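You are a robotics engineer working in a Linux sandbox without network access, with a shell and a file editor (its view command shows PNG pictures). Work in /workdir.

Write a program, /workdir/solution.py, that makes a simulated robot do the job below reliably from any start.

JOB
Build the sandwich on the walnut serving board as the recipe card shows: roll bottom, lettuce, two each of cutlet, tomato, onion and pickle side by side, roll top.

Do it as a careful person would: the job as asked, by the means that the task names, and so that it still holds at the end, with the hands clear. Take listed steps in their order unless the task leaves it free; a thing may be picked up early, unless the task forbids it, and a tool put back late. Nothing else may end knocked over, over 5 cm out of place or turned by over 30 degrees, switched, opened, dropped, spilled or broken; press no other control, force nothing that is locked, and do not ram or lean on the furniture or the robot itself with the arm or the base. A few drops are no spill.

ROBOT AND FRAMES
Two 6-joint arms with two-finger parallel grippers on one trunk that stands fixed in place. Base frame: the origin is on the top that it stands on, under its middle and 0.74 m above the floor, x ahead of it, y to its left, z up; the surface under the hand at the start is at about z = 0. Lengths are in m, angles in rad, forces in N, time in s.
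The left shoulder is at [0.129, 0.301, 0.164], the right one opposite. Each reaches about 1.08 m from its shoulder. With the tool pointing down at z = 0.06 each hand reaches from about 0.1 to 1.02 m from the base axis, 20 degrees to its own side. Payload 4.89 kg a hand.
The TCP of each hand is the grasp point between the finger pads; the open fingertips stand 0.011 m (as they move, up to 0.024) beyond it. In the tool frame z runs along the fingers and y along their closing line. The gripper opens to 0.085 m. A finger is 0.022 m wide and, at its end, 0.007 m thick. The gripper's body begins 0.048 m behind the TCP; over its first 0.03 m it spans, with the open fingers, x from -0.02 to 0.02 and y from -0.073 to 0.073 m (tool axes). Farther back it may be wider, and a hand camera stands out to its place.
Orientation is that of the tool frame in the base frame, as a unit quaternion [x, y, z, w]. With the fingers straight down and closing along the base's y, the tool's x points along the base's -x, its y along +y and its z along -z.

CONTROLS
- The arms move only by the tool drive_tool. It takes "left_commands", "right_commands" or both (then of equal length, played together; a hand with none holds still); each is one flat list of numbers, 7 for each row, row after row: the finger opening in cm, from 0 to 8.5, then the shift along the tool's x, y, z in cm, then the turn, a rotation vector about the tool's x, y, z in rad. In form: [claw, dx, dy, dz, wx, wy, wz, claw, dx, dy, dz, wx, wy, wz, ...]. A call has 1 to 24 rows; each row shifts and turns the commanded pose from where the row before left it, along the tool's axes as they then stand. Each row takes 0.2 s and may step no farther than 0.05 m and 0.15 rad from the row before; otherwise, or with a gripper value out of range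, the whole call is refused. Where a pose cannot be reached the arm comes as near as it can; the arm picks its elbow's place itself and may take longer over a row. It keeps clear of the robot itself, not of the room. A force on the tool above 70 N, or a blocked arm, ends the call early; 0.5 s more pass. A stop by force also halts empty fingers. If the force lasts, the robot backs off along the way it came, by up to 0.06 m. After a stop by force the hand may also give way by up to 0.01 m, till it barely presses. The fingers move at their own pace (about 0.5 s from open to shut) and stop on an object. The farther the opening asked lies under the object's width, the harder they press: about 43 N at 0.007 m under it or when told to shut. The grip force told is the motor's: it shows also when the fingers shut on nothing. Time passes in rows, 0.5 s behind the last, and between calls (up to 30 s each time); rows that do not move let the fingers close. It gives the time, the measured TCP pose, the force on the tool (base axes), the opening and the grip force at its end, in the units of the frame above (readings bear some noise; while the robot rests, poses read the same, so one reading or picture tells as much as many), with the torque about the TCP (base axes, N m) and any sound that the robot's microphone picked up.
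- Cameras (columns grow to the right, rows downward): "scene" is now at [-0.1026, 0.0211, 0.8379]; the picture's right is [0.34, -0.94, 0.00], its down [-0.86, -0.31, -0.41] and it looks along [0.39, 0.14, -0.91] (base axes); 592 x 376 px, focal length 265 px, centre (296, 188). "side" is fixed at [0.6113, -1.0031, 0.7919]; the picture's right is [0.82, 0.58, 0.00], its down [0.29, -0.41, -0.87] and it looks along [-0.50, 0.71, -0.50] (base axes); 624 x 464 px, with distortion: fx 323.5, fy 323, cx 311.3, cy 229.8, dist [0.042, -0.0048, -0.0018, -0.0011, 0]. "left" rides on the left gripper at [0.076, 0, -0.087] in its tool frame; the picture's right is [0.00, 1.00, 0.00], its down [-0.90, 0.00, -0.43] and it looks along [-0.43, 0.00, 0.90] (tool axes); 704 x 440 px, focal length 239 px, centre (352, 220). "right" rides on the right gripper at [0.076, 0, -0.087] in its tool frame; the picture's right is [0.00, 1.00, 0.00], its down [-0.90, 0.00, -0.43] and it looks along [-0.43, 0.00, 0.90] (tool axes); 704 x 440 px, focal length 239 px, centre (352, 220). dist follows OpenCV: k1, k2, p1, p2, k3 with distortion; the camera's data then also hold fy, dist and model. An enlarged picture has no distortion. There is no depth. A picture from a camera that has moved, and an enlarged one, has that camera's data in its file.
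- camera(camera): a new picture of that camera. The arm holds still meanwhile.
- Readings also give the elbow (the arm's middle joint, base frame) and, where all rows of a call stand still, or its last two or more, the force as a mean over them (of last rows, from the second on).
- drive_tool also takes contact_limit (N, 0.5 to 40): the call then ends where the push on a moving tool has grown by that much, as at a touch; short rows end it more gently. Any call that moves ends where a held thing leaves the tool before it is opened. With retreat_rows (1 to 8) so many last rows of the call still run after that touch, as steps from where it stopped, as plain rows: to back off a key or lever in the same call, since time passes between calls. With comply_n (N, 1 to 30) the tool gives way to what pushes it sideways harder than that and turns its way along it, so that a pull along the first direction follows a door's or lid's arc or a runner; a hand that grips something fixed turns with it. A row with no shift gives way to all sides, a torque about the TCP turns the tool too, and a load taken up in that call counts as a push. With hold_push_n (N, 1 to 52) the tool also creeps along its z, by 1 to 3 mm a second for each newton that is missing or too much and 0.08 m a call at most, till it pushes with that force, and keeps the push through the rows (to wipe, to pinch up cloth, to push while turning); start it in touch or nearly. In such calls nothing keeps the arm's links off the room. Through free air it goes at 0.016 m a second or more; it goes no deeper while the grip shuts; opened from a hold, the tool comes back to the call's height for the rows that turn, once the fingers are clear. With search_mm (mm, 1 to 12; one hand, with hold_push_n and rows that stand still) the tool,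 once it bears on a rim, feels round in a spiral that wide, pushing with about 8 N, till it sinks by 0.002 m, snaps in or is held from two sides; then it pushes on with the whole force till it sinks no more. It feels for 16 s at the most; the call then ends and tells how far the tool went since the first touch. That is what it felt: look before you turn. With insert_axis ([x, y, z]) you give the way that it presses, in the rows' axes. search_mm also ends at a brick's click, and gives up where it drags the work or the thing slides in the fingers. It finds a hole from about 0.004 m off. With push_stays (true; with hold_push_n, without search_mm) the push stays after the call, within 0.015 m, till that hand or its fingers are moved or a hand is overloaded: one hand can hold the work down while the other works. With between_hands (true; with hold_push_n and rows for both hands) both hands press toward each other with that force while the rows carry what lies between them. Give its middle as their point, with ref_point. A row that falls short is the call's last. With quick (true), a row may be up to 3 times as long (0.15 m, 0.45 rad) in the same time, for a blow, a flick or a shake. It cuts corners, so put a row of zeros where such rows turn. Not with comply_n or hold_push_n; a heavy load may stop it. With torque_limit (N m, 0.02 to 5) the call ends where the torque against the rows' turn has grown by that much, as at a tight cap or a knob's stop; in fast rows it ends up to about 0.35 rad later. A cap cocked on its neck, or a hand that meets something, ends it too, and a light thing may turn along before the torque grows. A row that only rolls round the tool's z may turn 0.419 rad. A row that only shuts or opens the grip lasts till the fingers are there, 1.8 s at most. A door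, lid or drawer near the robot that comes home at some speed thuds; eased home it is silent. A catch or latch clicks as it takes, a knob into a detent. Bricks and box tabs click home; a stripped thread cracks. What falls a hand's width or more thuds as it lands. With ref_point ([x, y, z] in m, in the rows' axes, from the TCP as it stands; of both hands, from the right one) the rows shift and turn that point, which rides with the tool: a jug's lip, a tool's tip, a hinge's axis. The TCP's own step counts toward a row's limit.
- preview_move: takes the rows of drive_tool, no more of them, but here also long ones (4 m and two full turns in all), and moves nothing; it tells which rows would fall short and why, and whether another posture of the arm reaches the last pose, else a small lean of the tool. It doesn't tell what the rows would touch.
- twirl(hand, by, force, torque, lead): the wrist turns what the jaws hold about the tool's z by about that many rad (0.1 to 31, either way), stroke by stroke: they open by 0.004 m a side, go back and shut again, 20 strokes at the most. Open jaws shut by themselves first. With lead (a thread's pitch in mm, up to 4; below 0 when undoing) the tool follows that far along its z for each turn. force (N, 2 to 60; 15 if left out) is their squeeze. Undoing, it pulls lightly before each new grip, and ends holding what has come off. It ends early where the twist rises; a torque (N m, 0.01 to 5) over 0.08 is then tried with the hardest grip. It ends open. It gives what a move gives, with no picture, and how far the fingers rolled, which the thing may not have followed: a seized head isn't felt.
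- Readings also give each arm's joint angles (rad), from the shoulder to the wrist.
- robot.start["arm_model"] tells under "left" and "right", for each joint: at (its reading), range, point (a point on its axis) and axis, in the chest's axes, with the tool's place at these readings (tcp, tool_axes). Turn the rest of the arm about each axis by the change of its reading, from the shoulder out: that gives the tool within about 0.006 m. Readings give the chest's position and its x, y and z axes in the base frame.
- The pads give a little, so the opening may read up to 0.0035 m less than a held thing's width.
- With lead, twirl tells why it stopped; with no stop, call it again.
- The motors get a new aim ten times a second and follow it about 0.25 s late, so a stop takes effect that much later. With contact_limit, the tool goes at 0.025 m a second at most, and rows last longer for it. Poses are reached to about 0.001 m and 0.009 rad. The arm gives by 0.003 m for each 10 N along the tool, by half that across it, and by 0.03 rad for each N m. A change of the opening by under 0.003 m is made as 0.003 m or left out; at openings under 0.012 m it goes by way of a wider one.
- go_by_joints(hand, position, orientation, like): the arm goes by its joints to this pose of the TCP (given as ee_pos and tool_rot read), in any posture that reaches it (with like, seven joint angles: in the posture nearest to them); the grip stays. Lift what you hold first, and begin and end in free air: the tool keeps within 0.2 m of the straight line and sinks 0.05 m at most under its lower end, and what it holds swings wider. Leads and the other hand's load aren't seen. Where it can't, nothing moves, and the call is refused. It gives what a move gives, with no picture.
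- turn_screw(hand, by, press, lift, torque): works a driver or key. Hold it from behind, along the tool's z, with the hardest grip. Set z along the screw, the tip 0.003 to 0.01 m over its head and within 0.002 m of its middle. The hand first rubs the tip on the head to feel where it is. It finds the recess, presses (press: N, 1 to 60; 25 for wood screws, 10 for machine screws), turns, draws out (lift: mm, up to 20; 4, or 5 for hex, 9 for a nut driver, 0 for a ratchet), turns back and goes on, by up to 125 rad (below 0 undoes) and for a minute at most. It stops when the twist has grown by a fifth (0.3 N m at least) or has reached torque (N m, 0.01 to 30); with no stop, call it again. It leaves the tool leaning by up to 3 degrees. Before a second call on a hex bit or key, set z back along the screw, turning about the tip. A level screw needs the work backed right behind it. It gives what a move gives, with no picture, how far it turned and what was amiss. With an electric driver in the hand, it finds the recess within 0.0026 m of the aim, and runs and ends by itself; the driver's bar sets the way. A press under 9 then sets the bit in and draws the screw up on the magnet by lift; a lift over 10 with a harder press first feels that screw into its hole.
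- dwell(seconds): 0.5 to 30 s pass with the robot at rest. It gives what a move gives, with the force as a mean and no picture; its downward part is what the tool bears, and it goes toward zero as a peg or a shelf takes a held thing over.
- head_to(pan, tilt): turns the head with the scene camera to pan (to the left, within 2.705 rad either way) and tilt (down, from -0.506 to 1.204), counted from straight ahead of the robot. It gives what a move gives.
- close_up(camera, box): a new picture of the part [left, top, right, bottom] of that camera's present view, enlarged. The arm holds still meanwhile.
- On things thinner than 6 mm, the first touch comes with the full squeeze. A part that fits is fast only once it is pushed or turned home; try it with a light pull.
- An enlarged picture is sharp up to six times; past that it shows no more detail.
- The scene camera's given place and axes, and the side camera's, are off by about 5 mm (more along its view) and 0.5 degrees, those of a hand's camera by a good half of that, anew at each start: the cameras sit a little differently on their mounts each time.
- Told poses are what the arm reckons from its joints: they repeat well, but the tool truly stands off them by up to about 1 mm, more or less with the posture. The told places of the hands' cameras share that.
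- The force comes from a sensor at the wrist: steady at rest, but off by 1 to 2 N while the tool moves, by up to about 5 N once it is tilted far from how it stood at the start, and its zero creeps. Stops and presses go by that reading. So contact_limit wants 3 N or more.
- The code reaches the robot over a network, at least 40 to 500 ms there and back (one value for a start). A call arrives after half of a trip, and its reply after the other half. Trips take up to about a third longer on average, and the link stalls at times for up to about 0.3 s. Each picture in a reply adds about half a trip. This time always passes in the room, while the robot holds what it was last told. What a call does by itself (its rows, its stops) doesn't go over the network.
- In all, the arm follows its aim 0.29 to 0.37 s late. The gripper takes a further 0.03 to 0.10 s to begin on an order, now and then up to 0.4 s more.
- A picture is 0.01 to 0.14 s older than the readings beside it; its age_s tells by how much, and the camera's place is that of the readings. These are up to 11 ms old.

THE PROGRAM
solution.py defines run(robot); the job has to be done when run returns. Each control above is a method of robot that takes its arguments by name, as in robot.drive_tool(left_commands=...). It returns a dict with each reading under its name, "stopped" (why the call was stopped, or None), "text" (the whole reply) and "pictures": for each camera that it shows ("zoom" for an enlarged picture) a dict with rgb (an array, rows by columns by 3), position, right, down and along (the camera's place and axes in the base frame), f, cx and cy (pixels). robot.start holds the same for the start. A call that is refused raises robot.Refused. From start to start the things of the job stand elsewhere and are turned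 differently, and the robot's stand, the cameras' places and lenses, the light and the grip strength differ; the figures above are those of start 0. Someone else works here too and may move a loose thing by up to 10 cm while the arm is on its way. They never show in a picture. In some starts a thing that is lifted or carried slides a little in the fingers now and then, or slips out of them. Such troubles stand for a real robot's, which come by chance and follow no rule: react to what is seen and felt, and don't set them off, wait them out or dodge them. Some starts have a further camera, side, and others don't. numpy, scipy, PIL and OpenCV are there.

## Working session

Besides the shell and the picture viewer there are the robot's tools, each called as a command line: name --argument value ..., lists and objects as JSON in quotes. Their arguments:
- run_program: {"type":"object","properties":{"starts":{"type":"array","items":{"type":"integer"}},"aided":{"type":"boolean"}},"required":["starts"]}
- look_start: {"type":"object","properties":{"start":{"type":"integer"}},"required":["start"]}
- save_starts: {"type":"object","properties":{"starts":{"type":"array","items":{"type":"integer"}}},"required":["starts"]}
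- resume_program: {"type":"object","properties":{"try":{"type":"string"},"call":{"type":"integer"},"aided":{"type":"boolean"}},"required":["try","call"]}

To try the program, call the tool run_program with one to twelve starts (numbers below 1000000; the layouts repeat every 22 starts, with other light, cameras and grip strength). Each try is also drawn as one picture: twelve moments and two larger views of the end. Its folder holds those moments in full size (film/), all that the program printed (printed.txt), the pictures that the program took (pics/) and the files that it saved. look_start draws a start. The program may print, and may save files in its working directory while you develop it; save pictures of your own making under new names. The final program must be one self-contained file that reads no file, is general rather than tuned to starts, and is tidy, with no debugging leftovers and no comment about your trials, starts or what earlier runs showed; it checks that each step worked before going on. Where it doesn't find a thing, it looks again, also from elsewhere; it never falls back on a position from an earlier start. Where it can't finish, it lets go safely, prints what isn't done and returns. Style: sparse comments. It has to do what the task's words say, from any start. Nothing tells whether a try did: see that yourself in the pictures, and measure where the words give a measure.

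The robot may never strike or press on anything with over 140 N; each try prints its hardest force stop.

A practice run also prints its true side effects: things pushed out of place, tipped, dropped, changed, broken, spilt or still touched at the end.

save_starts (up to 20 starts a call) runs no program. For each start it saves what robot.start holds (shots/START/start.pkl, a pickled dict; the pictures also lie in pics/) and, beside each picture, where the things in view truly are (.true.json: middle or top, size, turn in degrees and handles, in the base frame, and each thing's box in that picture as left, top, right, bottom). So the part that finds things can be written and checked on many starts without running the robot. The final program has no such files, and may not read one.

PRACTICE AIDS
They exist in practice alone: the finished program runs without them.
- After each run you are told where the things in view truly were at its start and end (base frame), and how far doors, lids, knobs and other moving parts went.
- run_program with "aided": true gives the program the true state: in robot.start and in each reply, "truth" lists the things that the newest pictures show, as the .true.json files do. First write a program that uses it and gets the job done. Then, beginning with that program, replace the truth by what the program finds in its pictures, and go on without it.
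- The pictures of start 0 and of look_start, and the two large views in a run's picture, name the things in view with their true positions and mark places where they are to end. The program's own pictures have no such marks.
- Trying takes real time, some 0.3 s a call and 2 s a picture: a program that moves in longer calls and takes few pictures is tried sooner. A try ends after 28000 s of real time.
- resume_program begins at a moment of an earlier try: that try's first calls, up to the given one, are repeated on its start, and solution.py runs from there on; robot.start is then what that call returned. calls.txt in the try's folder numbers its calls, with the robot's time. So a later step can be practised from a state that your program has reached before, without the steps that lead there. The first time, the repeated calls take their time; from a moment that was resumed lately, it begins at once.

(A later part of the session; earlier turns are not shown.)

```bash
cd /workdir && cat src/c_vision.py; head -c 1200 src/b_palette.py; cat dev/harness.py dev/mk.sh dev/exp4.py dev/ed.py dev/lg.sh
```

```text
@dataclass(frozen=True, eq=False)
class Piece:
    kind: Kind
    pose: Pose
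    score: float = 0.0

    def covers(self, point, margin=0.0):
        local = self.pose.inverse().apply(point)[..., :2] / (np.array([self.kind.length, self.kind.width]) / 2 + margin)
        return np.linalg.norm(local, self.kind.squareness, axis=-1) < 1

    @property
    def points(self):
        return self.pose.apply(self.kind.surface)

    def miss(self, other):
        """How far its middle or its ends lie from the other's."""
        swing = 0.0 if self.kind.is_round else wrap(self.pose.yaw - other.pose.yaw, np.pi) * self.kind.length / 2
        x, y, _ = other.pose.inverse().apply(self.pose.p)
        return np.hypot(x, abs(y) + 0.7 * abs(swing))


class Card:
    """The recipe card: a wedge whose foot is the y axis of its pose and that leans back along x."""
    HALF_WIDTH, HEIGHT, DEPTH, LEAN = 0.21, 0.265, 0.193, 0.53

    def __init__(self, pose):
        self.pose = pose
        self.points = pose.apply([[x, y, z] for y in (-self.HALF_WIDTH - 0.015, self.HALF_WIDTH + 0.015) for x, z in (
            (0, 0), (self.DEPTH, 0), (self.DEPTH, self.HEIGHT + 0.01), (self.LEAN * self.HEIGHT, self.HEIGHT + 0.01))])

    def gap(self, points):
        x, y, z = self.pose.inverse().apply(points).T
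        face = (self.LEAN * z - x) / np.hypot(1, self.LEAN)
        return np.max([face, np.abs(y) - self.HALF_WIDTH - 0.01, z - self.HEIGHT - 0.01], axis=0).min()


class Plan:
    """A grid on a level plane, to see pictures as from straight above."""

    def __init__(self, low, high, cell):
        self.cell = cell
        self.xy = np.stack(np.meshgrid(*(np.arange(a, b, cell) for a, b in zip(low, high)), indexing="ij"), axis=-1)

    @classmethod
    def round_about(cls, point, radius):
        return cls(point[:2] - radius, point[:2] + radius, radius / 55)

    def at(self, z):
        return np.dstack([self.xy, np.full(self.xy.shape[:2], z)])

    def stencil(self, radius):
        steps = np.arange(-np.ceil(radius / self.cell), np.ceil(radius / self.cell) + 1) * self.cell
        return np.stack(np.meshgrid(steps, steps, [0.0], indexing="ij"), axis=-1)[:, :, 0]


def stencil_mean(drawing, stencil, least_seen):
    """The drawing's mean under the stencil at each place; what is unseen beyond a share counts as 0."""
    weights = (stencil / stencil.sum()).astype(np.float32)
    total, seen = (cv2.filter2D(image.astype(np.float32), -1, weights, borderType=cv2.BORDER_CONSTANT)
                   for image in (np.nan_to_num(drawing), np.isfinite(drawing)))
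    return total / np.maximum(seen, least_seen)


TABLE = Plan((-0.12, -0.82), (0.76, 0.88), 0.004)
SUPPORTS = {"table": 0.0, "white": 0.006, "walnut": BOARD.height}


def find_card(views):
    """The card's foot is a straight edge of its width with the table before and beside it."""
    def fused(looks):
        drawings = np.array([sample(view.share(looks), view.project(TABLE.at(0.0))) for view in views])
        seen = np.isfinite(drawings).sum(axis=0)
        return np.where(seen > 0, np.nansum(drawings, axis=0) / np.maximum(seen, 1), np.nan)

    paper, green = fused({"white": 1, "other": 0.8}), fused({"table": 1})
    stencil = TABLE.stencil(Card.HALF_WIDTH + 0.04)
    best, card = 1.5, None
    for yaw in np.radians(np.arange(-40, 40.1, 1.0)):
        x, y, _ = np.moveaxis(stencil @ yawed(yaw), -1, 0)
        along, behind, before = np.abs(y) < Card.HALF_WIDTH, (x > 0) & (x < 0.016), (x < 0) & (x > -0.016)
        beside = behind & ~along & (np.abs(y) < Card.HALF_WIDTH + 0.03)
        score = (stencil_mean(paper, along & behind, 0.8) + stencil_mean(green, along & before, 0.8)
                 + 0.3 * stencil_mean(green, beside, 0.5))
        at = np.unravel_index(score.argmax(), score.shape)
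        if score[at] > best:
            best, card = score[at], Card(level(*TABLE.xy[at], 0.0, yaw))
    return card


def spot(view, kind, z, plan, without=()):
    """Rough places at this height where the picture shows this kind's colour and shape, the best first."""
    places = plan.at(z)
    drawing = sample(view.share(kind.looks, without=without), view.project(places))
    stencil = plan.stencil(np.hypot(kind.length, kind.width) / 2 + 0.02)
    yaws = np.linspace(0, np.pi, 1 if kind.is_round else 24, endpoint=False)
    scores = []
    for yaw in yaws:
        shape = Piece(kind, level(0, 0, 0, yaw))
        ring = shape.covers(stencil, 0.016) & ~shape.covers(stencil, 0.005)
        inside = stencil_mean(drawing, shape.covers(stencil, -0.002), 0.4 if kind is BOARD else 0.85)
        scores.append(inside - stencil_mean(drawing, ring, 0.3))
    score, turned = np.max(scores, axis=0), np.argmax(scores, axis=0)
    found = []
    while score.max() > 0.4 and len(found) < 4:
        at = np.unravel_index(score.argmax(), score.shape)
        found.append(Piece(kind, level(*places[at], yaws[turned[at]]), score[at]))
        score[found[-1].covers(places, 0.4 * kind.width)] = 0
    return found


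def spot_near(view, guess, without=()):
    """The place nearest to the guess where the picture shows such a piece, or None."""
    plan = Plan.round_about(guess.pose.p, guess.kind.length / 2 + 0.06)
    return min(spot(view, guess.kind, guess.pose.p[2], plan, without), default=None,
               key=lambda piece: apart(piece.pose.p, guess.pose.p))


def is_its_colour(piece, view):
    """Whether the piece looks more like its kind than like any other food of a similar size."""
    def likeness(kind):
        shares = view.share(kind.looks)[view.covered([piece.points])]
        return np.nansum(shares) / max(np.isfinite(shares).sum(), 1)

    rivals = [kind for kind in FOODS if kind is not piece.kind and 0.75 < kind.length / piece.kind.length < 1.35]
    return likeness(piece.kind) > max([0.3] + [likeness(kind) for kind in rivals])


def outline_edges(view, image, piece, reach):
    """Points of the piece's outline, their pixels and normals, and how many pixels out its edge is seen."""
    surface = piece.kind.surface
    pixels = view.project(piece.points)
    ring = ConvexHull(pixels).vertices
    ring = np.append(ring, ring[0])
    sides = np.diff(pixels[ring], axis=0)
    marks = np.concatenate([[0], np.cumsum(np.linalg.norm(np.diff(surface[ring], axis=0), axis=1))])
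    at = (np.arange(96) + 0.5) / 96 * marks[-1]
    points = np.column_stack([np.interp(at, marks, column) for column in surface[ring].T])
    normals = sides[np.searchsorted(marks, at) - 1][:, ::-1] * [1, -1]
    normals /= np.linalg.norm(normals, axis=1, keepdims=True)
    middle = view.project(piece.pose.apply(points))
    reach = max(3.0, reach * view.scale(piece.pose.p))
    steps = np.arange(-reach - 3, reach + 3.01, 0.25)
    profile = sample(image, middle[:, None] + steps[:, None] * normals[:, None])
    kernel = -np.arange(-12, 13) * np.exp(-np.arange(-12, 13) ** 2 / 60)
    drop = np.nan_to_num(ndimage.correlate1d(profile, kernel / kernel[:12].sum(), axis=1)[:, 12:-12])
    visible = np.isfinite(profile[:, np.abs(steps) <= 3]).all(axis=1)
    steps = steps[12:-12]
    best = (drop * (1 - 0.4 * (steps / reach) ** 2)).argmax(axis=1)
    offsets = np.where(drop[np.arange(len(best)), best] > 0.25, steps[best], np.nan)
    return points[visible], middle[visible], normals[visible], offsets[visible]


def nudge(pose, by):
    return pose @ Pose(np.array(by[:3], float), turn(by[3:6]))


def fit_outline(piece, views, freedom, without=(), reaches=(0.012, 0.006, 0.003, 0.002)):
    """Fits the piece's outline to the pictures. freedom: how far it may shift and turn in its own axes."""
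    images = [view.share(piece.kind.looks, 2.0, without) for view in views]
    start, freedom, change = piece.pose, np.append(freedom, 0.001), np.zeros(7)

    def misses(change):
        pose = nudge(start, change * freedom)
        return change[6] * freedom[6] + np.concatenate([
            (((view.project(pose.apply(points)) - middle) * normals).sum(axis=1) - offsets) / view.scale(start.p)
            for view, (points, middle, normals, offsets) in zip(views, edges)])

    def cost(change):
        miss = np.nan_to_num(misses(change)) / (reach / 4)
        return np.append(np.sign(miss) * np.sqrt(np.log1p(miss ** 2)), 0.7 * change)

    for reach in reaches:
        edges = [outline_edges(view, image, piece, reach) for view, image in zip(views, images)]
        change = least_squares(cost, change, max_nfev=15).x
        piece = replace(piece, pose=nudge(start, change * freedom))
    miss = np.abs(misses(change))
    return replace(piece, score=(miss < 0.002).sum() / max(len(miss), 20 * len(views)))


def fit_face(piece, views):
    """Height and tilt of the piece's top face, from where its pattern lies in two pictures."""
    kind = piece.kind
    half = np.array([kind.length, kind.width]) / 2
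    face = Plan(-half, half, kind.width / 70).at(kind.height / 2)
    inside = Piece(kind, level(0, 0, 0)).covers(face, -0.0025 - kind.profile[-1][1])
    across = np.cross(views[1].camera.p - views[0].camera.p, UP)
    across /= np.linalg.norm(across)
    top = Pose(UP * kind.height / 2, np.eye(3))
    flat = level(*(piece.pose @ top).p, piece.pose.yaw)

    def moved(change):
        return nudge(flat, [0, 0, change[0] * 0.001, change[1] * 0.03, change[2] * 0.03, 0]) @ top.inverse()

    def pattern(view, points):
        grey = np.log(sample(view.grey, view.project(points), 0.0) + 5) * inside
        fine, coarse = (cv2.GaussianBlur(grey, (0, 0), size)[inside] / cv2.GaussianBlur(inside * 1.0, (0, 0), size)[inside]
                        for size in (blur, 3 * blur))
        detail = np.tanh((fine - coarse) / max(np.std(fine - coarse), 1e-6))
        return detail / max(np.linalg.norm(detail), 1e-6)

    def difference(change):
        points, slip = moved(change).apply(face), across * change[3] * 0.0002
        return np.append(pattern(views[0], points + slip) - pattern(views[1], points - slip), 0.01 * change)

    def mismatch(change):
        return np.sum(difference(change) ** 2)

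    slopes = range(-12, 13, 6)
    changes = [np.array([z, a, b, 0.0]) for z, a, b in product((-3, 0, 3), slopes, slopes)]
    for blur, count in ((2.0, 5), (0.8, 3)):
        changes = [least_squares(difference, change, max_nfev=12).x for change in sorted(changes, key=mismatch)[:count]]
    best = min(changes, key=mismatch)
    return replace(piece, pose=moved(best)) if mismatch(best) < 0.55 else piece


def triangulate(views, points):
    """The point nearest to the lines from each camera through its point."""
    rays = [(point - view.camera.p) / np.linalg.norm(point - view.camera.p) for view, point in zip(views, points)]
    across = [np.eye(3) - np.outer(ray, ray) for ray in rays]
    return np.linalg.solve(sum(across), sum(matrix @ view.camera.p for matrix, view in zip(across, views)))


def settled(piece, views):
    """The piece without the small tilts and heights that only come from measuring."""
    kind, pose = piece.kind, piece.pose
    flat = pose.tilt < 0.1 or kind is LETTUCE
    for colour, z in SUPPORTS.items():
        ring = level(*pose.p[:2], z, pose.yaw).apply(np.pad(kind.outline(-0.008), ((0, 0), (0, 1))))
        shares = np.concatenate([sample(view.share({colour: 1}, without=[piece.points]), view.project(ring)) for view in views])
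        share = (shares > 0.5).sum() / max(np.isfinite(shares).sum(), 1)
        over = pose.p[2] - kind.height / 2 - z
        if z == 0 and (kind is BOARD or over < 0.002) or abs(over) < 0.0025 * (flat and share > 0.15) + 0.005 * (share > 0.93):
            return replace(piece, pose=level(*pose.p[:2], z + kind.height / 2, pose.yaw))
    return replace(piece, pose=level(*pose.p, pose.yaw)) if flat else piece


def measure(found, views, without=()):
    """The exact pose of a piece that was spotted in two pictures, or None if they don't agree."""
    kind, spin = found[0].kind, 0.0 if found[0].kind.is_round else 0.3
    piece = Piece(kind, Pose(triangulate(views, [piece.pose.p for piece in found]), found[0].pose.R))
    piece = fit_outline(piece, views, [0.02, 0.02, 0.02, 0.3, 0.3, spin], without)
    if piece.score < 0.5 or not -0.005 < piece.pose.p[2] < 0.12 or not any(is_its_colour(piece, view) for view in views):
        return None
    piece = settled(piece if kind in (BOARD, LETTUCE) else fit_face(piece, views), views)
    return fit_outline(piece, views, [0.003, 0.003, 0, 0, 0, 0.1 * spin], without, reaches=(0.003, 0.002))
TINT_SPREAD = np.array([0.075, 0.04, 0.15], np.float32)
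PALETTE = {
    "table": [(74, 87, 78), (94, 109, 97), (105, 124, 114), (121, 138, 124)],
    "white": [(139, 137, 134), (168, 167, 165), (207, 208, 205)],
    "other": [(28, 30, 30), (64, 67, 69), (93, 96, 100), (85, 110, 134), (132, 138, 145)],
    "walnut": [(52, 41, 34), (97, 73, 61), (105, 86, 79)],
    "crumb": [(152, 138, 115), (188, 173, 149), (208, 201, 179)],
    "crust": [(97, 74, 47), (126, 90, 55), (151, 106, 71), (157, 116, 85)],
    "cutlet": [(105, 73, 38), (142, 97, 46), (163, 119, 69), (174, 122, 64)],
    "lettuce": [(108, 129, 80), (122, 153, 85), (158, 188, 122)],
    "tomato": [(128, 41, 26), (191, 75, 52), (177, 80, 65), (207, 126, 117), (237, 185, 178)],
    "onion": [(55, 42, 51), (73, 38, 64), (126, 90, 119), (179, 160, 179), (231, 216, 235)],
    "pickle": [(54, 64, 41), (129, 138, 63), (154, 158, 88), (187, 187, 135), (185, 192, 160)],
}


# ---------------- development harness ----------------
import pickle, time, traceback
_real_run = run
_S = dict(truth={}, clock=0, n=0, views=[], events=[])
_f = open('log.txt', 'w')
def _log(*a):
    _f.write('%6.1f ' % _S['clock'] + ' '.join(str(x) for x in a) + '\n'); _f.flush()
_print = print
def print(*a):
    _print('%.0f' % _S['clock'], *a); _log('PRINT', *a)
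_TN = {'cutlet': 'fried cutlet', 'onion slice': 'red onion slice', 'serving board': 'walnut serving board'}
def _truth(piece):
    ts = [t for t in _S['truth'] if t['name'] == _TN.get(piece.kind.name, piece.kind.name)]
    return min(ts, key=lambda t: np.linalg.norm(np.array(t['centre']) - piece.pose.p)) if ts else None
def _d(piece):
    if piece is None: return 'None'
    s = '%s %s yaw %.0f tilt %.1f q %.2f' % (piece.kind.name, (piece.pose.p * 1000).round(), np.degrees(piece.pose.yaw), np.degrees(piece.pose.tilt), piece.score)
    t = _truth(piece)
    if t:
        s += ' | err %s' % ((piece.pose.p - t['centre']) * 1000).round(1)
        if 'yaw' in t:
            if not piece.kind.is_round: s += ' dyaw %.1f' % np.degrees(wrap(piece.pose.yaw - np.radians(t['yaw'] + 90 * (piece.kind is CUTLET)), np.pi))
            s += ' true tilt %s' % t.get('tilt')
    return s
class _Robot:
    def __init__(s, r): s.r = r; s.start = r.start; s.Refused = r.Refused; s.calls = 0
    def __getattr__(s, name):
        def call(**k):
            s.calls += 1
            try: rep = getattr(s.r, name)(**k)
            except s.Refused as e:
                _log('REFUSED', name, e); raise
            _S['clock'] = rep.get('clock', _S['clock']); _S['rep'] = rep
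            if name in ('camera', 'close_up'):
                _S['n'] += 1; _S['truth'] = rep.get('truth') or []
                for p in rep['pictures'].values(): p['_n'] = _S['n']
            if name == 'preview_move' and 'fall short' in rep['text']: _log('  preview:', rep['text'][:230].replace('\n', ' '))
            if rep.get('stopped'): _log('  STOP call', s.calls, rep['stopped'])
            if name == 'drive_tool' and ('sound' in rep['text'] or 'thud' in rep['text']): _log('  SOUND', [l for l in rep['text'].split('\n') if 'sound' in l or 'thud' in l])
            return rep
        return call
_vi = View.__init__
def _view_init(s, picture, seat, mount, opening, gain):
    _vi(s, picture, seat, mount, opening, gain); s.n = picture.get('_n')
    _S['views'].append(dict(n=s.n, seat=(seat.p, seat.R), mount=mount, opening=opening, gain=gain, truth=_S['truth']))
View.__init__ = _view_init
def _pk(p): return None if p is None else (p.kind.name, p.pose.p, p.pose.R, p.score)
def _wrapf(name):
    f = globals()[name]
    def g(piece, views, *a, **k):
        r = f(piece, views, *a, **k)
        who = traceback.extract_stack()[-2].name
        _log('  ', name, 'in', who, [v.n for v in views], _d(r))
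        _S['events'].append(dict(f=name, who=who, piece=_pk(piece[0] if isinstance(piece, list) else piece), views=[v.n for v in views], a=a, k=k, r=_pk(r)))
        return r
    globals()[name] = g
for _n in ('fit_outline', 'measure'): _wrapf(_n)
def _wrapm(cls, name, after=None):
    f = getattr(cls, name)
    def g(s, *a, **k):
        if not after: _log(name, 'call', _R.calls, *[getattr(x, 'name', getattr(x, 'side', '')) for x in a])
        r = f(s, *a, **k)
        if after: _log('  ', name, after(s, a, r))
        return r
    setattr(cls, name, g)
for _n in ('find', 'pick', 'shove', 'gather', 'place', 'check_layer', 'let_go', 'stand_back'): _wrapm(Cook, _n)
_wrapm(Cook, 'approach', lambda s, a, r: '%s open %.3f cost %.2f tool tilt %.0f twist %.2f at %s' % (r[0].side, r[1].opening, r[1].cost, np.degrees(r[1].pose.tilt), r[0].attitude(r[1].pose)[2], r[1].pose.p.round(4)))
_wrapm(Cook, 'carry', lambda s, a, r: '%s force %.2f width %.4f' % (r, a[0].grip_force, a[0].width))
_wrapm(Cook, 'check_layer', lambda s, a, r: 'empty %s misses %s' % (r, [float(round(min(p.miss(s.slot(a[0], o)) for o in a[1]) * 1000, 1)) for p in s.filled]))
_wrapm(Arm, 'feel_down', lambda s, a, r: 'touch %s off %s' % (r and round(r * 1000, 1), ((s.pose.p - a[0].p) * 1000).round(1)))
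_wrapm(Arm, 'set_opening', lambda s, a, r: '%.4f -> %.4f force %.2f fz %.1f' % (s.opening, s.width, s.grip_force, _S['rep'][s.side + '_ft_force'][2]))
_wrapm(Cook, 'look_past_glare', lambda s, a, r: r and 'view %d tilt %.2f' % (r.n, r.tool.tilt))
_sn = spot_near
def spot_near(view, guess, without=()):
    r = _sn(view, guess, without)
    if r is None or r.score < 0.7: _log('   spot_near', view.n, guess.kind.name, (guess.pose.p * 1000).round(), r and round(float(r.score), 2))
    return r
def run(robot):
    global _R
    _R = _Robot(robot); t0 = time.time()
    try: _real_run(_R)
    except Exception:
        _print(traceback.format_exc()); _log(traceback.format_exc())
    _log('real', round(time.time() - t0), 'cpu', round(time.process_time()), 'calls', _R.calls)
    pickle.dump(dict(views=_S['views'], events=_S['events']), open('log.pkl', 'wb'))
#!/bin/sh
cd /workdir; cat src/[a-z]_*.py $@ > solution.py; python3 -m pyflakes solution.py 2>/dev/null; python3 -c "import solution"; wc -l solution.py

def _t(name, p):
    ts = [t for t in _S['truth'] if t['name'] == _TN.get(name, name)]
    return min(ts, key=lambda t: apart(t['centre'], p)) if ts else None
def _exp(robot):
    cook = Cook(robot); cook.get_bearings()
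    plan = {13: [(CUTLET, 3), (CUTLET, 9), (TOMATO, 3), (TOMATO, 9), (ONION, 3), (ROLL_TOP, 3), (ROLL_BOTTOM, 9)]}[13]
    seen = []
    for kind, push in plan:
        cook.sightings = [s for s in cook.sightings if all(apart(s.pose.p, p) > 0.05 for p in seen)]
        piece, views = cook.find(kind); seen.append(piece.pose.p)
        top = piece.pose.p[2] + kind.height / 2
        opts = [Grasp(hand_down(*piece.pose.p[:2], top + fingertip(0.014) - 0.004, y), 0.014, 0) for y in np.arange(0, 6.28, 0.5)]
        arm, g = cook.approach(piece, opts, UP * 0.02, piece)
        cook.travel(arm, [g.pose.shifted(UP * 0.007)])
        f0 = np.array(_S['rep'][arm.side + '_ft_force'])
        stop = arm.follow([g.pose], 0.003, contact_limit=2.0)
        _log('touch', kind.name, push, bool(stop), 'tip over top', round((arm.pose.p[2] - fingertip(arm.width) - top) * 1000, 1), np.array(_S['rep'][arm.side + '_ft_force']) - f0)
        d = np.array([-0.0, 0.03 * np.sign(arm.sign), 0]) * (push < 5)
        n = 10
        rows = []
        for i in range(n): rows += [1.4, *(arm.pose.R.T @ d * 100 / n), 0, 0, 0]
        rep = arm.robot.drive_tool(**{arm.side + '_commands': [float(x) for x in rows]}, hold_push_n=float(push)); arm.read(rep)
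        _log('dragged', 'tip over top', round((arm.pose.p[2] - fingertip(arm.width) - top) * 1000, 1), np.array(rep[arm.side + '_ft_force']) - f0, rep['text'][-300:].replace('\n', ' | '))
        arm.follow([arm.pose.shifted(UP * 0.08)], 0.08); arm.set_opening(0.085); arm.look()
        t = _t(kind.name, piece.pose.p); _log('moved', t and (np.array(t['centre']) - piece.pose.p).round(3))
        print(kind.name, push, piece.pose.p.round(3))
_real_run = _exp
def edit(p,*pairs):
    s=open(p).read()
    for a,b in pairs:
        assert s.count(a)==1,(p,a,s.count(a))
        s=s.replace(a,b)
    open(p,'w').write(s)
def between(p,a,b,new):
    s=open(p).read(); i=s.index(a); j=s.index(b,i) if b else len(s); open(p,'w').write(s[:i]+new+s[j:])
#!/bin/sh
# run from to
awk -v a=$2 -v b=$3 '$1+0>=a && $1+0<=b' /workdir/runs/$1/log.txt | grep -v "in measure\|see_board.*q [01].[089]\|carry True" | sed 's/the commanded pose is now the measured one//; s/fit_outline in //; s/ hand would fall short//' | awk '{k=$2 $3} k==p && $2=="preview:" {n++; next} {if(n)print "      (+" n " previews)"; n=0; p=k; print}' | cut -c1-${4:-170}
```

```bash
cd /workdir && grep -n "touch\|dragged\|moved\|STOP" runs/023_start13/log.txt | cut -c1-420; tail -30 runs/023_start13/calls.txt | cut -c1-200 | head -5; grep -n "hold_push" runs/023_start13/calls.txt | cut -c1-300
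```

```text
9:  50.5   STOP call 30 stopped in row 10 (left hand): the force on the tool changed by as much as was asked; the commanded pose now lies on the row's line, as far along as the tool got
10:  50.5 touch cutlet 3 True tip over top -0.8 [-0.8 -0.1  2.9]
11:  51.8 dragged tip over top -1.1 [ 0.2 -1.1  2. ] t angles: [-1.67, -0.386, 0.0, 1.847, 1.459, 1.569, -0.471] | right_elbow: [0.0832, -0.2609, 0.5581] | left joints allow a turn about the tool's z of: [2.793, -3.142] | chest position: [-0.0001, -0.0001, 0.1641] | chest axes: [[1.0, 0.0, 0.0], [0.0, 1.0, 0.0], [0.0, 0.0, 1.0]] | head pan, tilt: [0.269, 1.147]
13:  55.2 moved [-0.     0.006  0.   ]
20:  67.8   STOP call 45 stopped in row 10 (left hand): the force on the tool changed by as much as was asked; the commanded pose now lies on the row's line, as far along as the tool got
21:  67.8 touch cutlet 9 True tip over top -0.6 [-0.5  0.6  1.2]
22:  70.5 dragged tip over top -1.1 [-1.5  0.4  8.6] 67, -0.386, 0.0, 1.847, 1.459, 1.569, -0.471] | right_elbow: [0.0832, -0.2609, 0.5581] | left joints allow a turn about the tool's z of: [2.793, -3.142] | chest position: [-0.0001, -0.0001, 0.1641] | chest axes: [[1.0, 0.0, 0.0001], [0.0, 1.0, 0.0001], [-0.0001, -0.0001, 1.0]] | head pan, tilt: [0.269, 1.147]
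24:  74.1 moved [ 0.001 -0.001  0.   ]
77: 111.7   STOP call 113 stopped in row 11 (left hand): the force on the tool changed by as much as was asked; the commanded pose now lies on the row's line, as far along as the tool got
78: 111.7 touch tomato slice 3 True tip over top -1.1 [ 0.7 -0.5  1.5]
79: 114.4 dragged tip over top -1.1 [ 0.6 -1.2  2.6] int angles: [-0.003, -0.044, 0.0, 0.768, 0.723, 1.567, 0.002] | right_elbow: [0.0421, -0.413, 0.589] | left joints allow a turn about the tool's z of: [2.793, -3.142] | chest position: [-0.0001, -0.0001, 0.1641] | chest axes: [[1.0, 0.0, 0.0], [0.0, 1.0, 0.0], [0.0, 0.0, 1.0]] | head pan, tilt: [0.269, 1.147]
81: 117.8 moved [0.    0.03  0.001]
88: 139.3   STOP call 131 stopped in row 10 (right hand): the force on the tool changed by as much as was asked; the commanded pose now lies on the row's line, as far along as the tool got
89: 139.3 touch tomato slice 9 True tip over top -0.9 [0.3 0.  0. ]
90: 142.0 dragged tip over top -2.3 [-2.  -0.8  8. ] .227, -0.014, 0.0, 2.494, 2.478, 1.571, 0.227] | right_elbow: [0.053, -0.4148, 0.589] | right joints allow a turn about the tool's z of: [2.793, -3.142] | chest position: [-0.0001, -0.0001, 0.1641] | chest axes: [[1.0, 0.0, 0.0001], [0.0, 1.0, -0.0001], [-0.0001, 0.0001, 1.0]] | head pan, tilt: [0.269, 1.147]
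92: 145.4 moved [0.    0.001 0.001]
101: 172.3   STOP call 153 stopped in row 11 (left hand): the force on the tool changed by as much as was asked; the commanded pose now lies on the row's line, as far along as the tool got
102: 172.3 touch onion slice 3 True tip over top -0.4 [ 0.3 -0.6  0.2]
103: 175.0 dragged tip over top -0.7 [ 0.  -1.3  2.5] nt angles: [-1.677, -0.393, 0.0, 1.847, 1.456, 1.569, -0.476] | right_elbow: [0.084, -0.259, 0.5569] | left joints allow a turn about the tool's z of: [2.967, -2.967] | chest position: [-0.0001, -0.0001, 0.1641] | chest axes: [[1.0, 0.0, 0.0], [0.0, 1.0, 0.0], [0.0, 0.0, 1.0]] | head pan, tilt: [0.269, 1.147]
105: 178.4 moved [-0.001  0.031  0.001]
112: 195.1   STOP call 168 stopped in row 14 (left hand): the force on the tool changed by as much as was asked; the commanded pose now lies on the row's line, as far along as the tool got
113: 195.1 touch roll top 3 True tip over top -2.8 [0.2 0.3 1.8]
114: 197.7 dragged tip over top -4.6 [ 0.2 -1.8  2.5] nt angles: [-1.677, -0.393, 0.0, 1.847, 1.456, 1.569, -0.476] | right_elbow: [0.084, -0.259, 0.5569] | left joints allow a turn about the tool's z of: [3.142, -2.967] | chest position: [-0.0001, -0.0001, 0.1641] | chest axes: [[1.0, 0.0, 0.0], [0.0, 1.0, 0.0], [0.0, 0.0, 1.0]] | head pan, tilt: [0.269, 1.147]
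116: 201.1 moved [ 0.001  0.027 -0.001]
123: 215.6   STOP call 182 stopped in row 14 (left hand): the force on the tool changed by as much as was asked; the commanded pose now lies on the row's line, as far along as the tool got
124: 215.6 touch roll bottom 9 True tip over top -2.6 [0.1 0.5 1.4]
125: 218.3 dragged tip over top -7.8 [0.4 0.6 6.2] .677, -0.393, 0.0, 1.847, 1.456, 1.569, -0.476] | right_elbow: [0.084, -0.259, 0.5569] | left joints allow a turn about the tool's z of: [2.967, -2.967] | chest position: [-0.0001, -0.0001, 0.1641] | chest axes: [[1.0, 0.0, 0.0001], [0.0, 1.0, 0.0001], [-0.0001, -0.0001, 1.0]] | head pan, tilt: [0.269, 1.147]
127: 221.7 moved [ 0.002 -0.001  0.   ]
157 178.4 s camera
158 178.6 s preview_move
159 182.7 s drive_tool
160 182.7 s camera
161 182.9 s close_up
```

```bash
cd /workdir && dev/mk.sh && rm -f log.txt; cat dev/exp1.py dev/exp2.py | head -60; ls runs/020_start15
```

```text
1276 solution.py

def _exp(robot):
    cook = Cook(robot); cook.get_bearings()
    if abs(cook.board.pose.p[1]) < 0.02:
        for i in range(3):
            if i == 0: cook.sightings = [Piece(CUTLET, level(0.206, 0.145, 0.016), 1.0)]
            piece, views = cook.find(CUTLET)
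            if abs(piece.pose.R[2, 1]) > 0.24 or cook.hemmed_in:
                cook.hemmed_in = False; cook.shove(piece, views, cook.slot(CUTLET, 0.0)); piece, views = cook.find(CUTLET)
            try:
                cook.pick(piece, views, cook.slot(CUTLET, 0.0)); cook.arm.look(); cook.place(0.0); print('held', i); break
            except Trouble as t:
                print(t); cook.let_go(); cook.remember(piece)
        cook.check_layer(CUTLET, [0.0])
    else:
        piece, views = cook.find(LETTUCE)
        cook.pick(piece, views, cook.slot(LETTUCE, 0.0)); arm = cook.arm
        cook.go(arm, Pose(np.array([0.42, 0.64, 0.07]), arm.pose.R)); cook.release(arm)
        cook.sightings = [Piece(LETTUCE, level(0.42, 0.64, 0.002), 1.0)]
        piece, views = cook.find(LETTUCE); print('dropped, call', _R.calls)
_real_run = _exp

def _exp(robot):
    cook = Cook(robot); cook.get_bearings()
    cook.lay(ROLL_BOTTOM, SINGLE)
    piece, views = cook.find(LETTUCE)
    cook.pick(piece, views, cook.slot(LETTUCE, 0.0)); arm = cook.arm
    b = cook.board.pose.p
    xy = {15: (0.42, 0.64), 0: (0.22, 0.10)}.get(round(b[1] * 100), (0.22, b[1]))
    if _S['truth'] and robot.start['clock'] == 0 and int(robot.start['left_ee_pos'][0] * 1e4) % 2: xy = (b[0] - 0.05, b[1] + 0.02)
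    print('drop at', xy)
    cook.go(arm, Pose(np.array([*xy, 0.09]), arm.pose.R)); cook.release(arm)
    cook.check_layer(LETTUCE, SINGLE)
    cook.lay(LETTUCE, SINGLE)
_real_run = _exp
calls.txt
film
film.png
log.pkl
log.txt
pics
printed.txt
solution.py
```

run_program --starts '[110,111]'

```text
start 110: the program ran to its end; ended at 540 s after 340 calls; force stops 0; side effects: none; picture: runs/024_start110/film.png
truly, at the start (base frame, m): roll bottom middle [0.234, 0.619, 0.01], turned 155.0 degrees; lettuce leaf middle [0.49, -0.094, 0.019], its own corners [[0.472, -0.031, 0.017], [0.453, -0.145, 0.018], [0.507, -0.154, 0.018], [0.528, -0.041, 0.017]], 100% lying open; fried cutlet middle [0.281, 0.338, 0.021], turned 57.0 degrees; fried cutlet middle [0.426, 0.305, 0.02], turned -169.0 degrees; tomato slice middle [0.461, 0.036, 0.005], turned -88.0 degrees; tomato slice middle [0.201, 0.169, 0.005], turned -114.0 degrees; red onion slice middle [0.135, 0.019, 0.005], turned 156.0 degrees; red onion slice middle [0.284, -0.033, 0.011], turned 64.0 degrees; pickle chip middle [0.118, -0.171, 0.005], turned -162.0 degrees; pickle chip middle [0.451, -0.323, 0.005], turned -21.0 degrees; roll top middle [0.315, 0.486, 0.013], turned 5.0 degrees; walnut serving board middle [0.338, 0.142, 0.008], turned -88.0 degrees; recipe card middle [0.646, 0.134, 0.133], turned -89.0 degrees; upturned relish dish middle [0.49, -0.094, 0.01], turned -100.0 degrees; small draining rack middle [0.349, 0.347, 0.007], turned -88.0 degrees; white prep mat middle [0.3, -0.122, 0.003], turned -88.0 degrees
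truly, at the end (base frame, m): roll bottom middle [0.337, 0.143, 0.026], turned 92.0 degrees; lettuce leaf middle [0.337, 0.142, 0.037], its own corners [[0.305, 0.199, 0.038], [0.314, 0.083, 0.037], [0.368, 0.086, 0.038], [0.362, 0.202, 0.037]], 100% lying open; fried cutlet middle [0.336, 0.188, 0.045], turned 3.0 degrees; fried cutlet middle [0.338, 0.101, 0.045], turned -175.0 degrees; tomato slice middle [0.339, 0.1, 0.058], turned -131.0 degrees; tomato slice middle [0.335, 0.188, 0.058], turned -157.0 degrees; red onion slice middle [0.338, 0.1, 0.067], turned 135.0 degrees; red onion slice middle [0.336, 0.189, 0.067], turned 21.0 degrees; pickle chip middle [0.337, 0.099, 0.076], turned -116.0 degrees; pickle chip middle [0.334, 0.187, 0.076], turned 70.0 degrees; roll top middle [0.336, 0.143, 0.091]; walnut serving board middle [0.338, 0.142, 0.008], turned -88.0 degrees; pepperoni pizza slice middle [0.11, -0.965, 0.01], turned -4.0 degrees; basil pizza slice middle [0.26, -0.965, 0.01], turned 4.0 degrees
Trying again: the tomato slice is no longer where it was.
The sandwich is built.

start 111: the program ran to its end; ended at 559 s after 424 calls; force stops 0; side effects: none; picture: runs/024_start111/film.png
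truly, at the start (base frame, m): roll bottom middle [0.252, 0.513, 0.01], turned 2.0 degrees; lettuce leaf middle [0.487, -0.191, 0.019], its own corners [[0.481, -0.126, 0.017], [0.442, -0.235, 0.018], [0.493, -0.254, 0.018], [0.534, -0.146, 0.017]], 100% lying open; fried cutlet middle [0.212, 0.226, 0.021], turned -111.0 degrees; fried cutlet middle [0.478, 0.216, 0.008], turned 8.0 degrees; tomato slice middle [0.278, -0.277, 0.011], turned 179.0 degrees; tomato slice middle [0.195, 0.111, 0.005], turned 64.0 degrees; red onion slice middle [0.235, -0.385, 0.005], turned -167.0 degrees; red onion slice middle [0.492, 0.046, 0.005], turned -46.0 degrees; pickle chip middle [0.213, -0.008, 0.005], turned 140.0 degrees; pickle chip middle [0.341, -0.252, 0.011], turned -177.0 degrees; roll top middle [0.319, 0.385, 0.013], turned 4.0 degrees; walnut serving board middle [0.339, 0.043, 0.008], turned -94.0 degrees; upturned relish dish middle [0.487, -0.191, 0.01], turned -110.0 degrees; recipe card middle [0.65, 0.067, 0.133], turned -89.0 degrees; small draining rack middle [0.302, 0.264, 0.007], turned -88.0 degrees; white prep mat middle [0.29, -0.225, 0.003], turned -90.0 degrees
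truly, at the end (base frame, m): roll bottom middle [0.342, 0.045, 0.026], turned -95.0 degrees; lettuce leaf middle [0.341, 0.046, 0.037], its own corners [[0.317, 0.107, 0.038], [0.309, -0.008, 0.037], [0.364, -0.013, 0.037], [0.374, 0.103, 0.037]], 100% lying open; fried cutlet middle [0.346, 0.089, 0.045], turned 176.0 degrees; fried cutlet middle [0.34, 0.003, 0.045], turned -3.0 degrees; tomato slice middle [0.339, 0.001, 0.058], turned 175.0 degrees; tomato slice middle [0.344, 0.092, 0.058], turned 14.0 degrees; red onion slice middle [0.34, 0.003, 0.067], turned -104.0 degrees; red onion slice middle [0.346, 0.09, 0.067], turned -5.0 degrees; pickle chip middle [0.339, 0.001, 0.076], turned -179.0 degrees; pickle chip middle [0.347, 0.09, 0.076], turned -93.0 degrees; roll top middle [0.343, 0.046, 0.091]; walnut serving board middle [0.339, 0.043, 0.008], turned -94.0 degrees
Trying again: the cutlet slipped from the fingers.
Trying again: the cutlet slipped from the fingers.
Trying again: the cutlet slipped from the fingers.
Trying again: the tomato slice is no longer where it was.
The sandwich is built.
```

View /workdir/runs/024_start111/film.png

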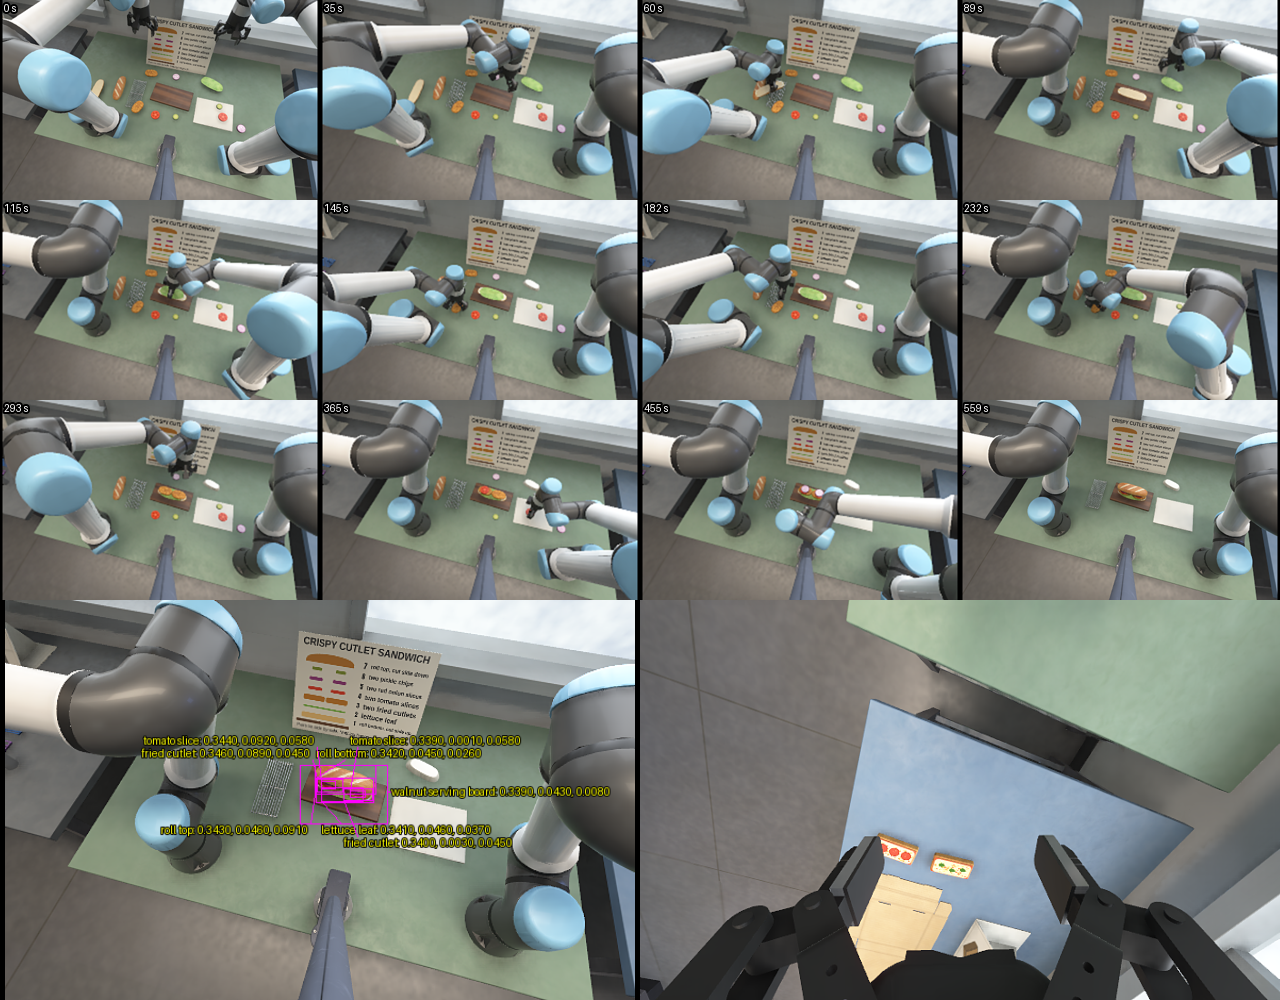

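```bash
cd /workdir; dev/lg.sh 020_start15 150 420 200 | head -150
```

```text
 154.5    measure in inspect [26, 24] cutlet [254. 233.  21.] yaw 171 tilt 0.0 q 1.00 | err [-1.1  1.2  0.1] dyaw -1.0 true tilt 0
 154.5 pick call 79   
 161.2    approach left open 0.071 cost 0.01 tool tilt 0 twist 0.09 at [0.2539 0.2332 0.0364]
 161.2    pick [27] cutlet [254. 233.  21.] yaw 171 tilt 0.0 q 1.00 | err [-1.5  0.8  0.1] dyaw -1.2 true tilt 0
 168.1    feel_down touch None off [-1.3  0.3  0.1]
 169.6    set_opening 0.0514 -> 0.0524 force 3.30 fz 0.4
 171.4 place call 86 
 173.6   STOP call 88 stopped in row 4 (left hand): the held thing left the tool; 
 173.6 PRINT Trying again: the cutlet slipped from the fingers.
 173.6 let_go call 89
 175.7    set_opening 0.0614 -> 0.0612 force 0.30 fz 0.1
 177.8 check_layer call 91 cutlet 
 183.8    check_layer [29, 30] cutlet [311. -22.  37.] yaw 6 tilt 6.4 q 0.21 | err [  50.7 -233.1   21. ] dyaw 22.4 true tilt 23
 183.8    check_layer [29, 30] cutlet [407.  -9.  44.] yaw 8 tilt 3.2 q 0.11 | err [ -78.4 -186.9   36. ] dyaw -81.1 true tilt 0
 183.8    check_layer empty [-0.0445, 0.0445] misses []
 183.8 find call 96 cutlet
 191.6    measure in inspect [34, 32] cutlet [258. 212.  16.] yaw 165 tilt 22.9 q 1.00 | err [-1.8  1.4  0.2] dyaw 1.1 true tilt 23
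 191.6 shove call 103   
 197.3    approach left open 0.014 cost 1.04 tool tilt 0 twist 0.05 at [0.3158 0.197  0.0276]
 203.6    feel_down touch None off [0.5 0.1 0.4]
 210.8    set_opening 0.0240 -> 0.0244 force 0.00 fz -0.3
 212.9 find call 111 cutlet
 218.6    measure in inspect [38, 36] cutlet [216. 219.  15.] yaw 175 tilt 17.3 q 1.00 | err [-1.6  0.9  0.6] dyaw -1.6 true tilt 18
 218.6 pick call 118   
 224.6    approach left open 0.071 cost 0.40 tool tilt 17 twist 0.56 at [0.216  0.2139 0.0306]
 224.6    pick [39] cutlet [216. 218.  14.] yaw 175 tilt 17.3 q 1.00 | err [-1.7  0.4  0.4] dyaw -1.7 true tilt 18
 231.4    feel_down touch None off [-0.8 -0.6  0.4]
 233.4   STOP call 124 stopped in row 1 (left hand): the held thing left the tool; 
 233.4    set_opening 0.0514 -> 0.0516 force 0.30 fz 0.2
 234.8    set_opening 0.0590 -> 0.0588 force 0.00 fz 0.8
 236.3    set_opening 0.0502 -> 0.0508 force 0.00 fz 0.7
 237.8    set_opening 0.0590 -> 0.0588 force 0.30 fz 0.4
 239.2    set_opening 0.0490 -> 0.0488 force 0.10 fz 0.7
 240.7    set_opening 0.0590 -> 0.0588 force 0.10 fz 0.5
 242.2    set_opening 0.0478 -> 0.0476 force 0.00 fz 0.4
 242.2 PRINT Trying again: the fingers didn't get hold of the cutlet.
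 242.2 let_go call 130
 243.6    set_opening 0.0578 -> 0.0576 force 0.00 fz 0.2
 245.7 check_layer call 132 cutlet 
 252.1    check_layer [40, 41] cutlet [310. -22.  36.] yaw 7 tilt 6.8 q 0.20 | err [  93.4 -242.    28.1] dyaw 12.6 true tilt 0
 252.1    check_layer [40, 41] cutlet [391. -10.  55.] yaw -7 tilt 7.9 q 0.14 | err [ -94.4 -187.6   46.6] dyaw 83.8 true tilt 0
 252.1    check_layer empty [-0.0445, 0.0445] misses []
 252.1 find call 137 cutlet
 260.3    measure in inspect [45, 43] cutlet [217. 220.   8.] yaw 172 tilt 0.0 q 0.80 | err [-0.3 -0.1  0. ] dyaw -1.8 true tilt 0
 260.3 pick call 144   
 268.2    approach left open 0.071 cost 2.15 tool tilt 0 twist 0.22 at [0.2167 0.2199 0.0232]
 268.2    pick [46] cutlet [215. 221.   8.] yaw 173 tilt 0.0 q 1.00 | err [-1.9  0.6  0. ] dyaw -0.7 true tilt 0
 274.4   STOP call 149 stopped in row 14 (left hand): the force on the tool changed by as much as was asked; the commanded pose now lies on the row's line, as far along as the tool got
 274.4    feel_down touch 5.3 off [ 0.1 -0.3  5.3]
 274.4 PRINT Trying again: a finger met something beside the cutlet.
 274.4 let_go call 149
 275.8    set_opening 0.0810 -> 0.0812 force 0.00 fz -0.4
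 277.9 check_layer call 151 cutlet 
 285.3    check_layer [47, 48] cutlet [311. -22.  35.] yaw 7 tilt 4.2 q 0.17 | err [  93.9 -242.2   27.3] dyaw 12.7 true tilt 0
 285.3    check_layer [47, 48] cutlet [410. -11.  36.] yaw 8 tilt 6.8 q 0.15 | err [ -75.3 -188.9   28.4] dyaw -81.0 true tilt 0
 285.3    check_layer empty [-0.0445, 0.0445] misses []
 285.3 find call 156 cutlet
 295.2    measure in inspect [50, 52] cutlet [484. 178.   8.] yaw 87 tilt 0.0 q 1.00 | err [-1.3 -0.1  0. ] dyaw -2.2 true tilt 0
 295.2 shove call 163   
 304.1    approach left open 0.014 cost 0.19 tool tilt 0 twist -1.27 at [0.4803 0.1185 0.0276]
 310.4    feel_down touch None off [-0.2  0.3 -0.3]
 317.6    set_opening 0.0240 -> 0.0240 force 0.10 fz -0.7
 319.7 find call 171 cutlet
 328.7    measure in inspect [54, 56] cutlet [484. 219.   8.] yaw 91 tilt 0.0 q 1.00 | err [-1.8  0.3  0. ] dyaw -2.4 true tilt 0
 328.7 pick call 178   
 337.6    approach left open 0.071 cost 0.23 tool tilt 0 twist -1.41 at [0.4842 0.2193 0.0232]
 337.6    pick [57] cutlet [486. 220.   8.] yaw 90 tilt 0.0 q 1.00 | err [-0.4  0.7  0. ] dyaw -2.6 true tilt 0
 344.6    feel_down touch None off [-0.3 -0.2  0.6]
 346.6   STOP call 184 stopped in row 1 (left hand): the held thing left the tool; 
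 346.6    set_opening 0.0514 -> 0.0540 force 0.20 fz -0.7
 348.0    set_opening 0.0590 -> 0.0592 force 0.00 fz -0.8
 349.5    set_opening 0.0502 -> 0.0508 force 2.30 fz -0.2
 351.3 place call 187 
 356.2    check_load [58] cutlet [402. -12.  65.] yaw -174 tilt 6.7 q 1.00 | err [-1.7  0.4 -0.4] dyaw -3.0 true tilt 0
 362.1    feel_down touch None off [-0.4 -0.4  0. ]
 363.5    set_opening 0.0710 -> 0.0716 force 0.10 fz -0.5
 365.6 check_layer call 194 cutlet 
 370.8    check_layer [59, 60] cutlet [311. -22.  36.] yaw 5 tilt 7.5 q 0.16 | err [-92.4  -9.2  -8.8] dyaw -3.9 true tilt 0
 370.8    check_layer [59, 60] cutlet [401. -12.  47.] yaw 8 tilt 9.2 q 0.97 | err [-1.6  1.2  2.3] dyaw -1.2 true tilt 0
 370.8    check_layer empty [-0.0445] misses [0.8]
 370.8 find call 199 cutlet
 378.2    measure in inspect [64, 62] cutlet [215. 221.   8.] yaw 174 tilt 0.0 q 0.87 | err [-2.   0.7  0. ] dyaw -0.2 true tilt 0
 378.2 pick call 206   
 384.8    approach left open 0.071 cost 1.77 tool tilt 0 twist 0.24 at [0.215  0.2207 0.0232]
 384.8    pick [65] cutlet [215. 220.   8.] yaw 173 tilt 0.0 q 1.00 | err [-1.7  0.5  0. ] dyaw -0.7 true tilt 0
 391.0   STOP call 211 stopped in row 15 (left hand): the force on the tool changed by as much as was asked; the commanded pose now lies on the row's line, as far along as the tool got
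 391.0    feel_down touch 5.1 off [0.1 0.  5.1]
 391.0 PRINT Trying again: a finger met something beside the cutlet.
 391.0 let_go call 211
 392.5    set_opening 0.0810 -> 0.0816 force 0.10 fz -0.3
 394.6 check_layer call 213 cutlet 
 400.7    check_layer [66, 67] cutlet [311. -22.  36.] yaw 6 tilt 7.3 q 0.17 | err [-92.4  -9.1  -8.8] dyaw -3.2 true tilt 0
 400.7    check_layer [66, 67] cutlet [402. -12.  47.] yaw 6 tilt 9.4 q 0.99 | err [-1.1  0.7  1.7] dyaw -2.9 true tilt 0
 400.7    check_layer empty [-0.0445] misses [1.5]
 400.7 find call 218 cutlet
 410.8    measure in inspect [71, 69] cutlet [217. 220.   8.] yaw 172 tilt 0.0 q 0.77 | err [-0.3 -0.5  0. ] dyaw -1.6 true tilt 0
 410.8 shove call 225   
 419.2    approach left open 0.014 cost 0.41 tool tilt 0 twist 0.17 at [0.2757 0.2117 0.0276]
```

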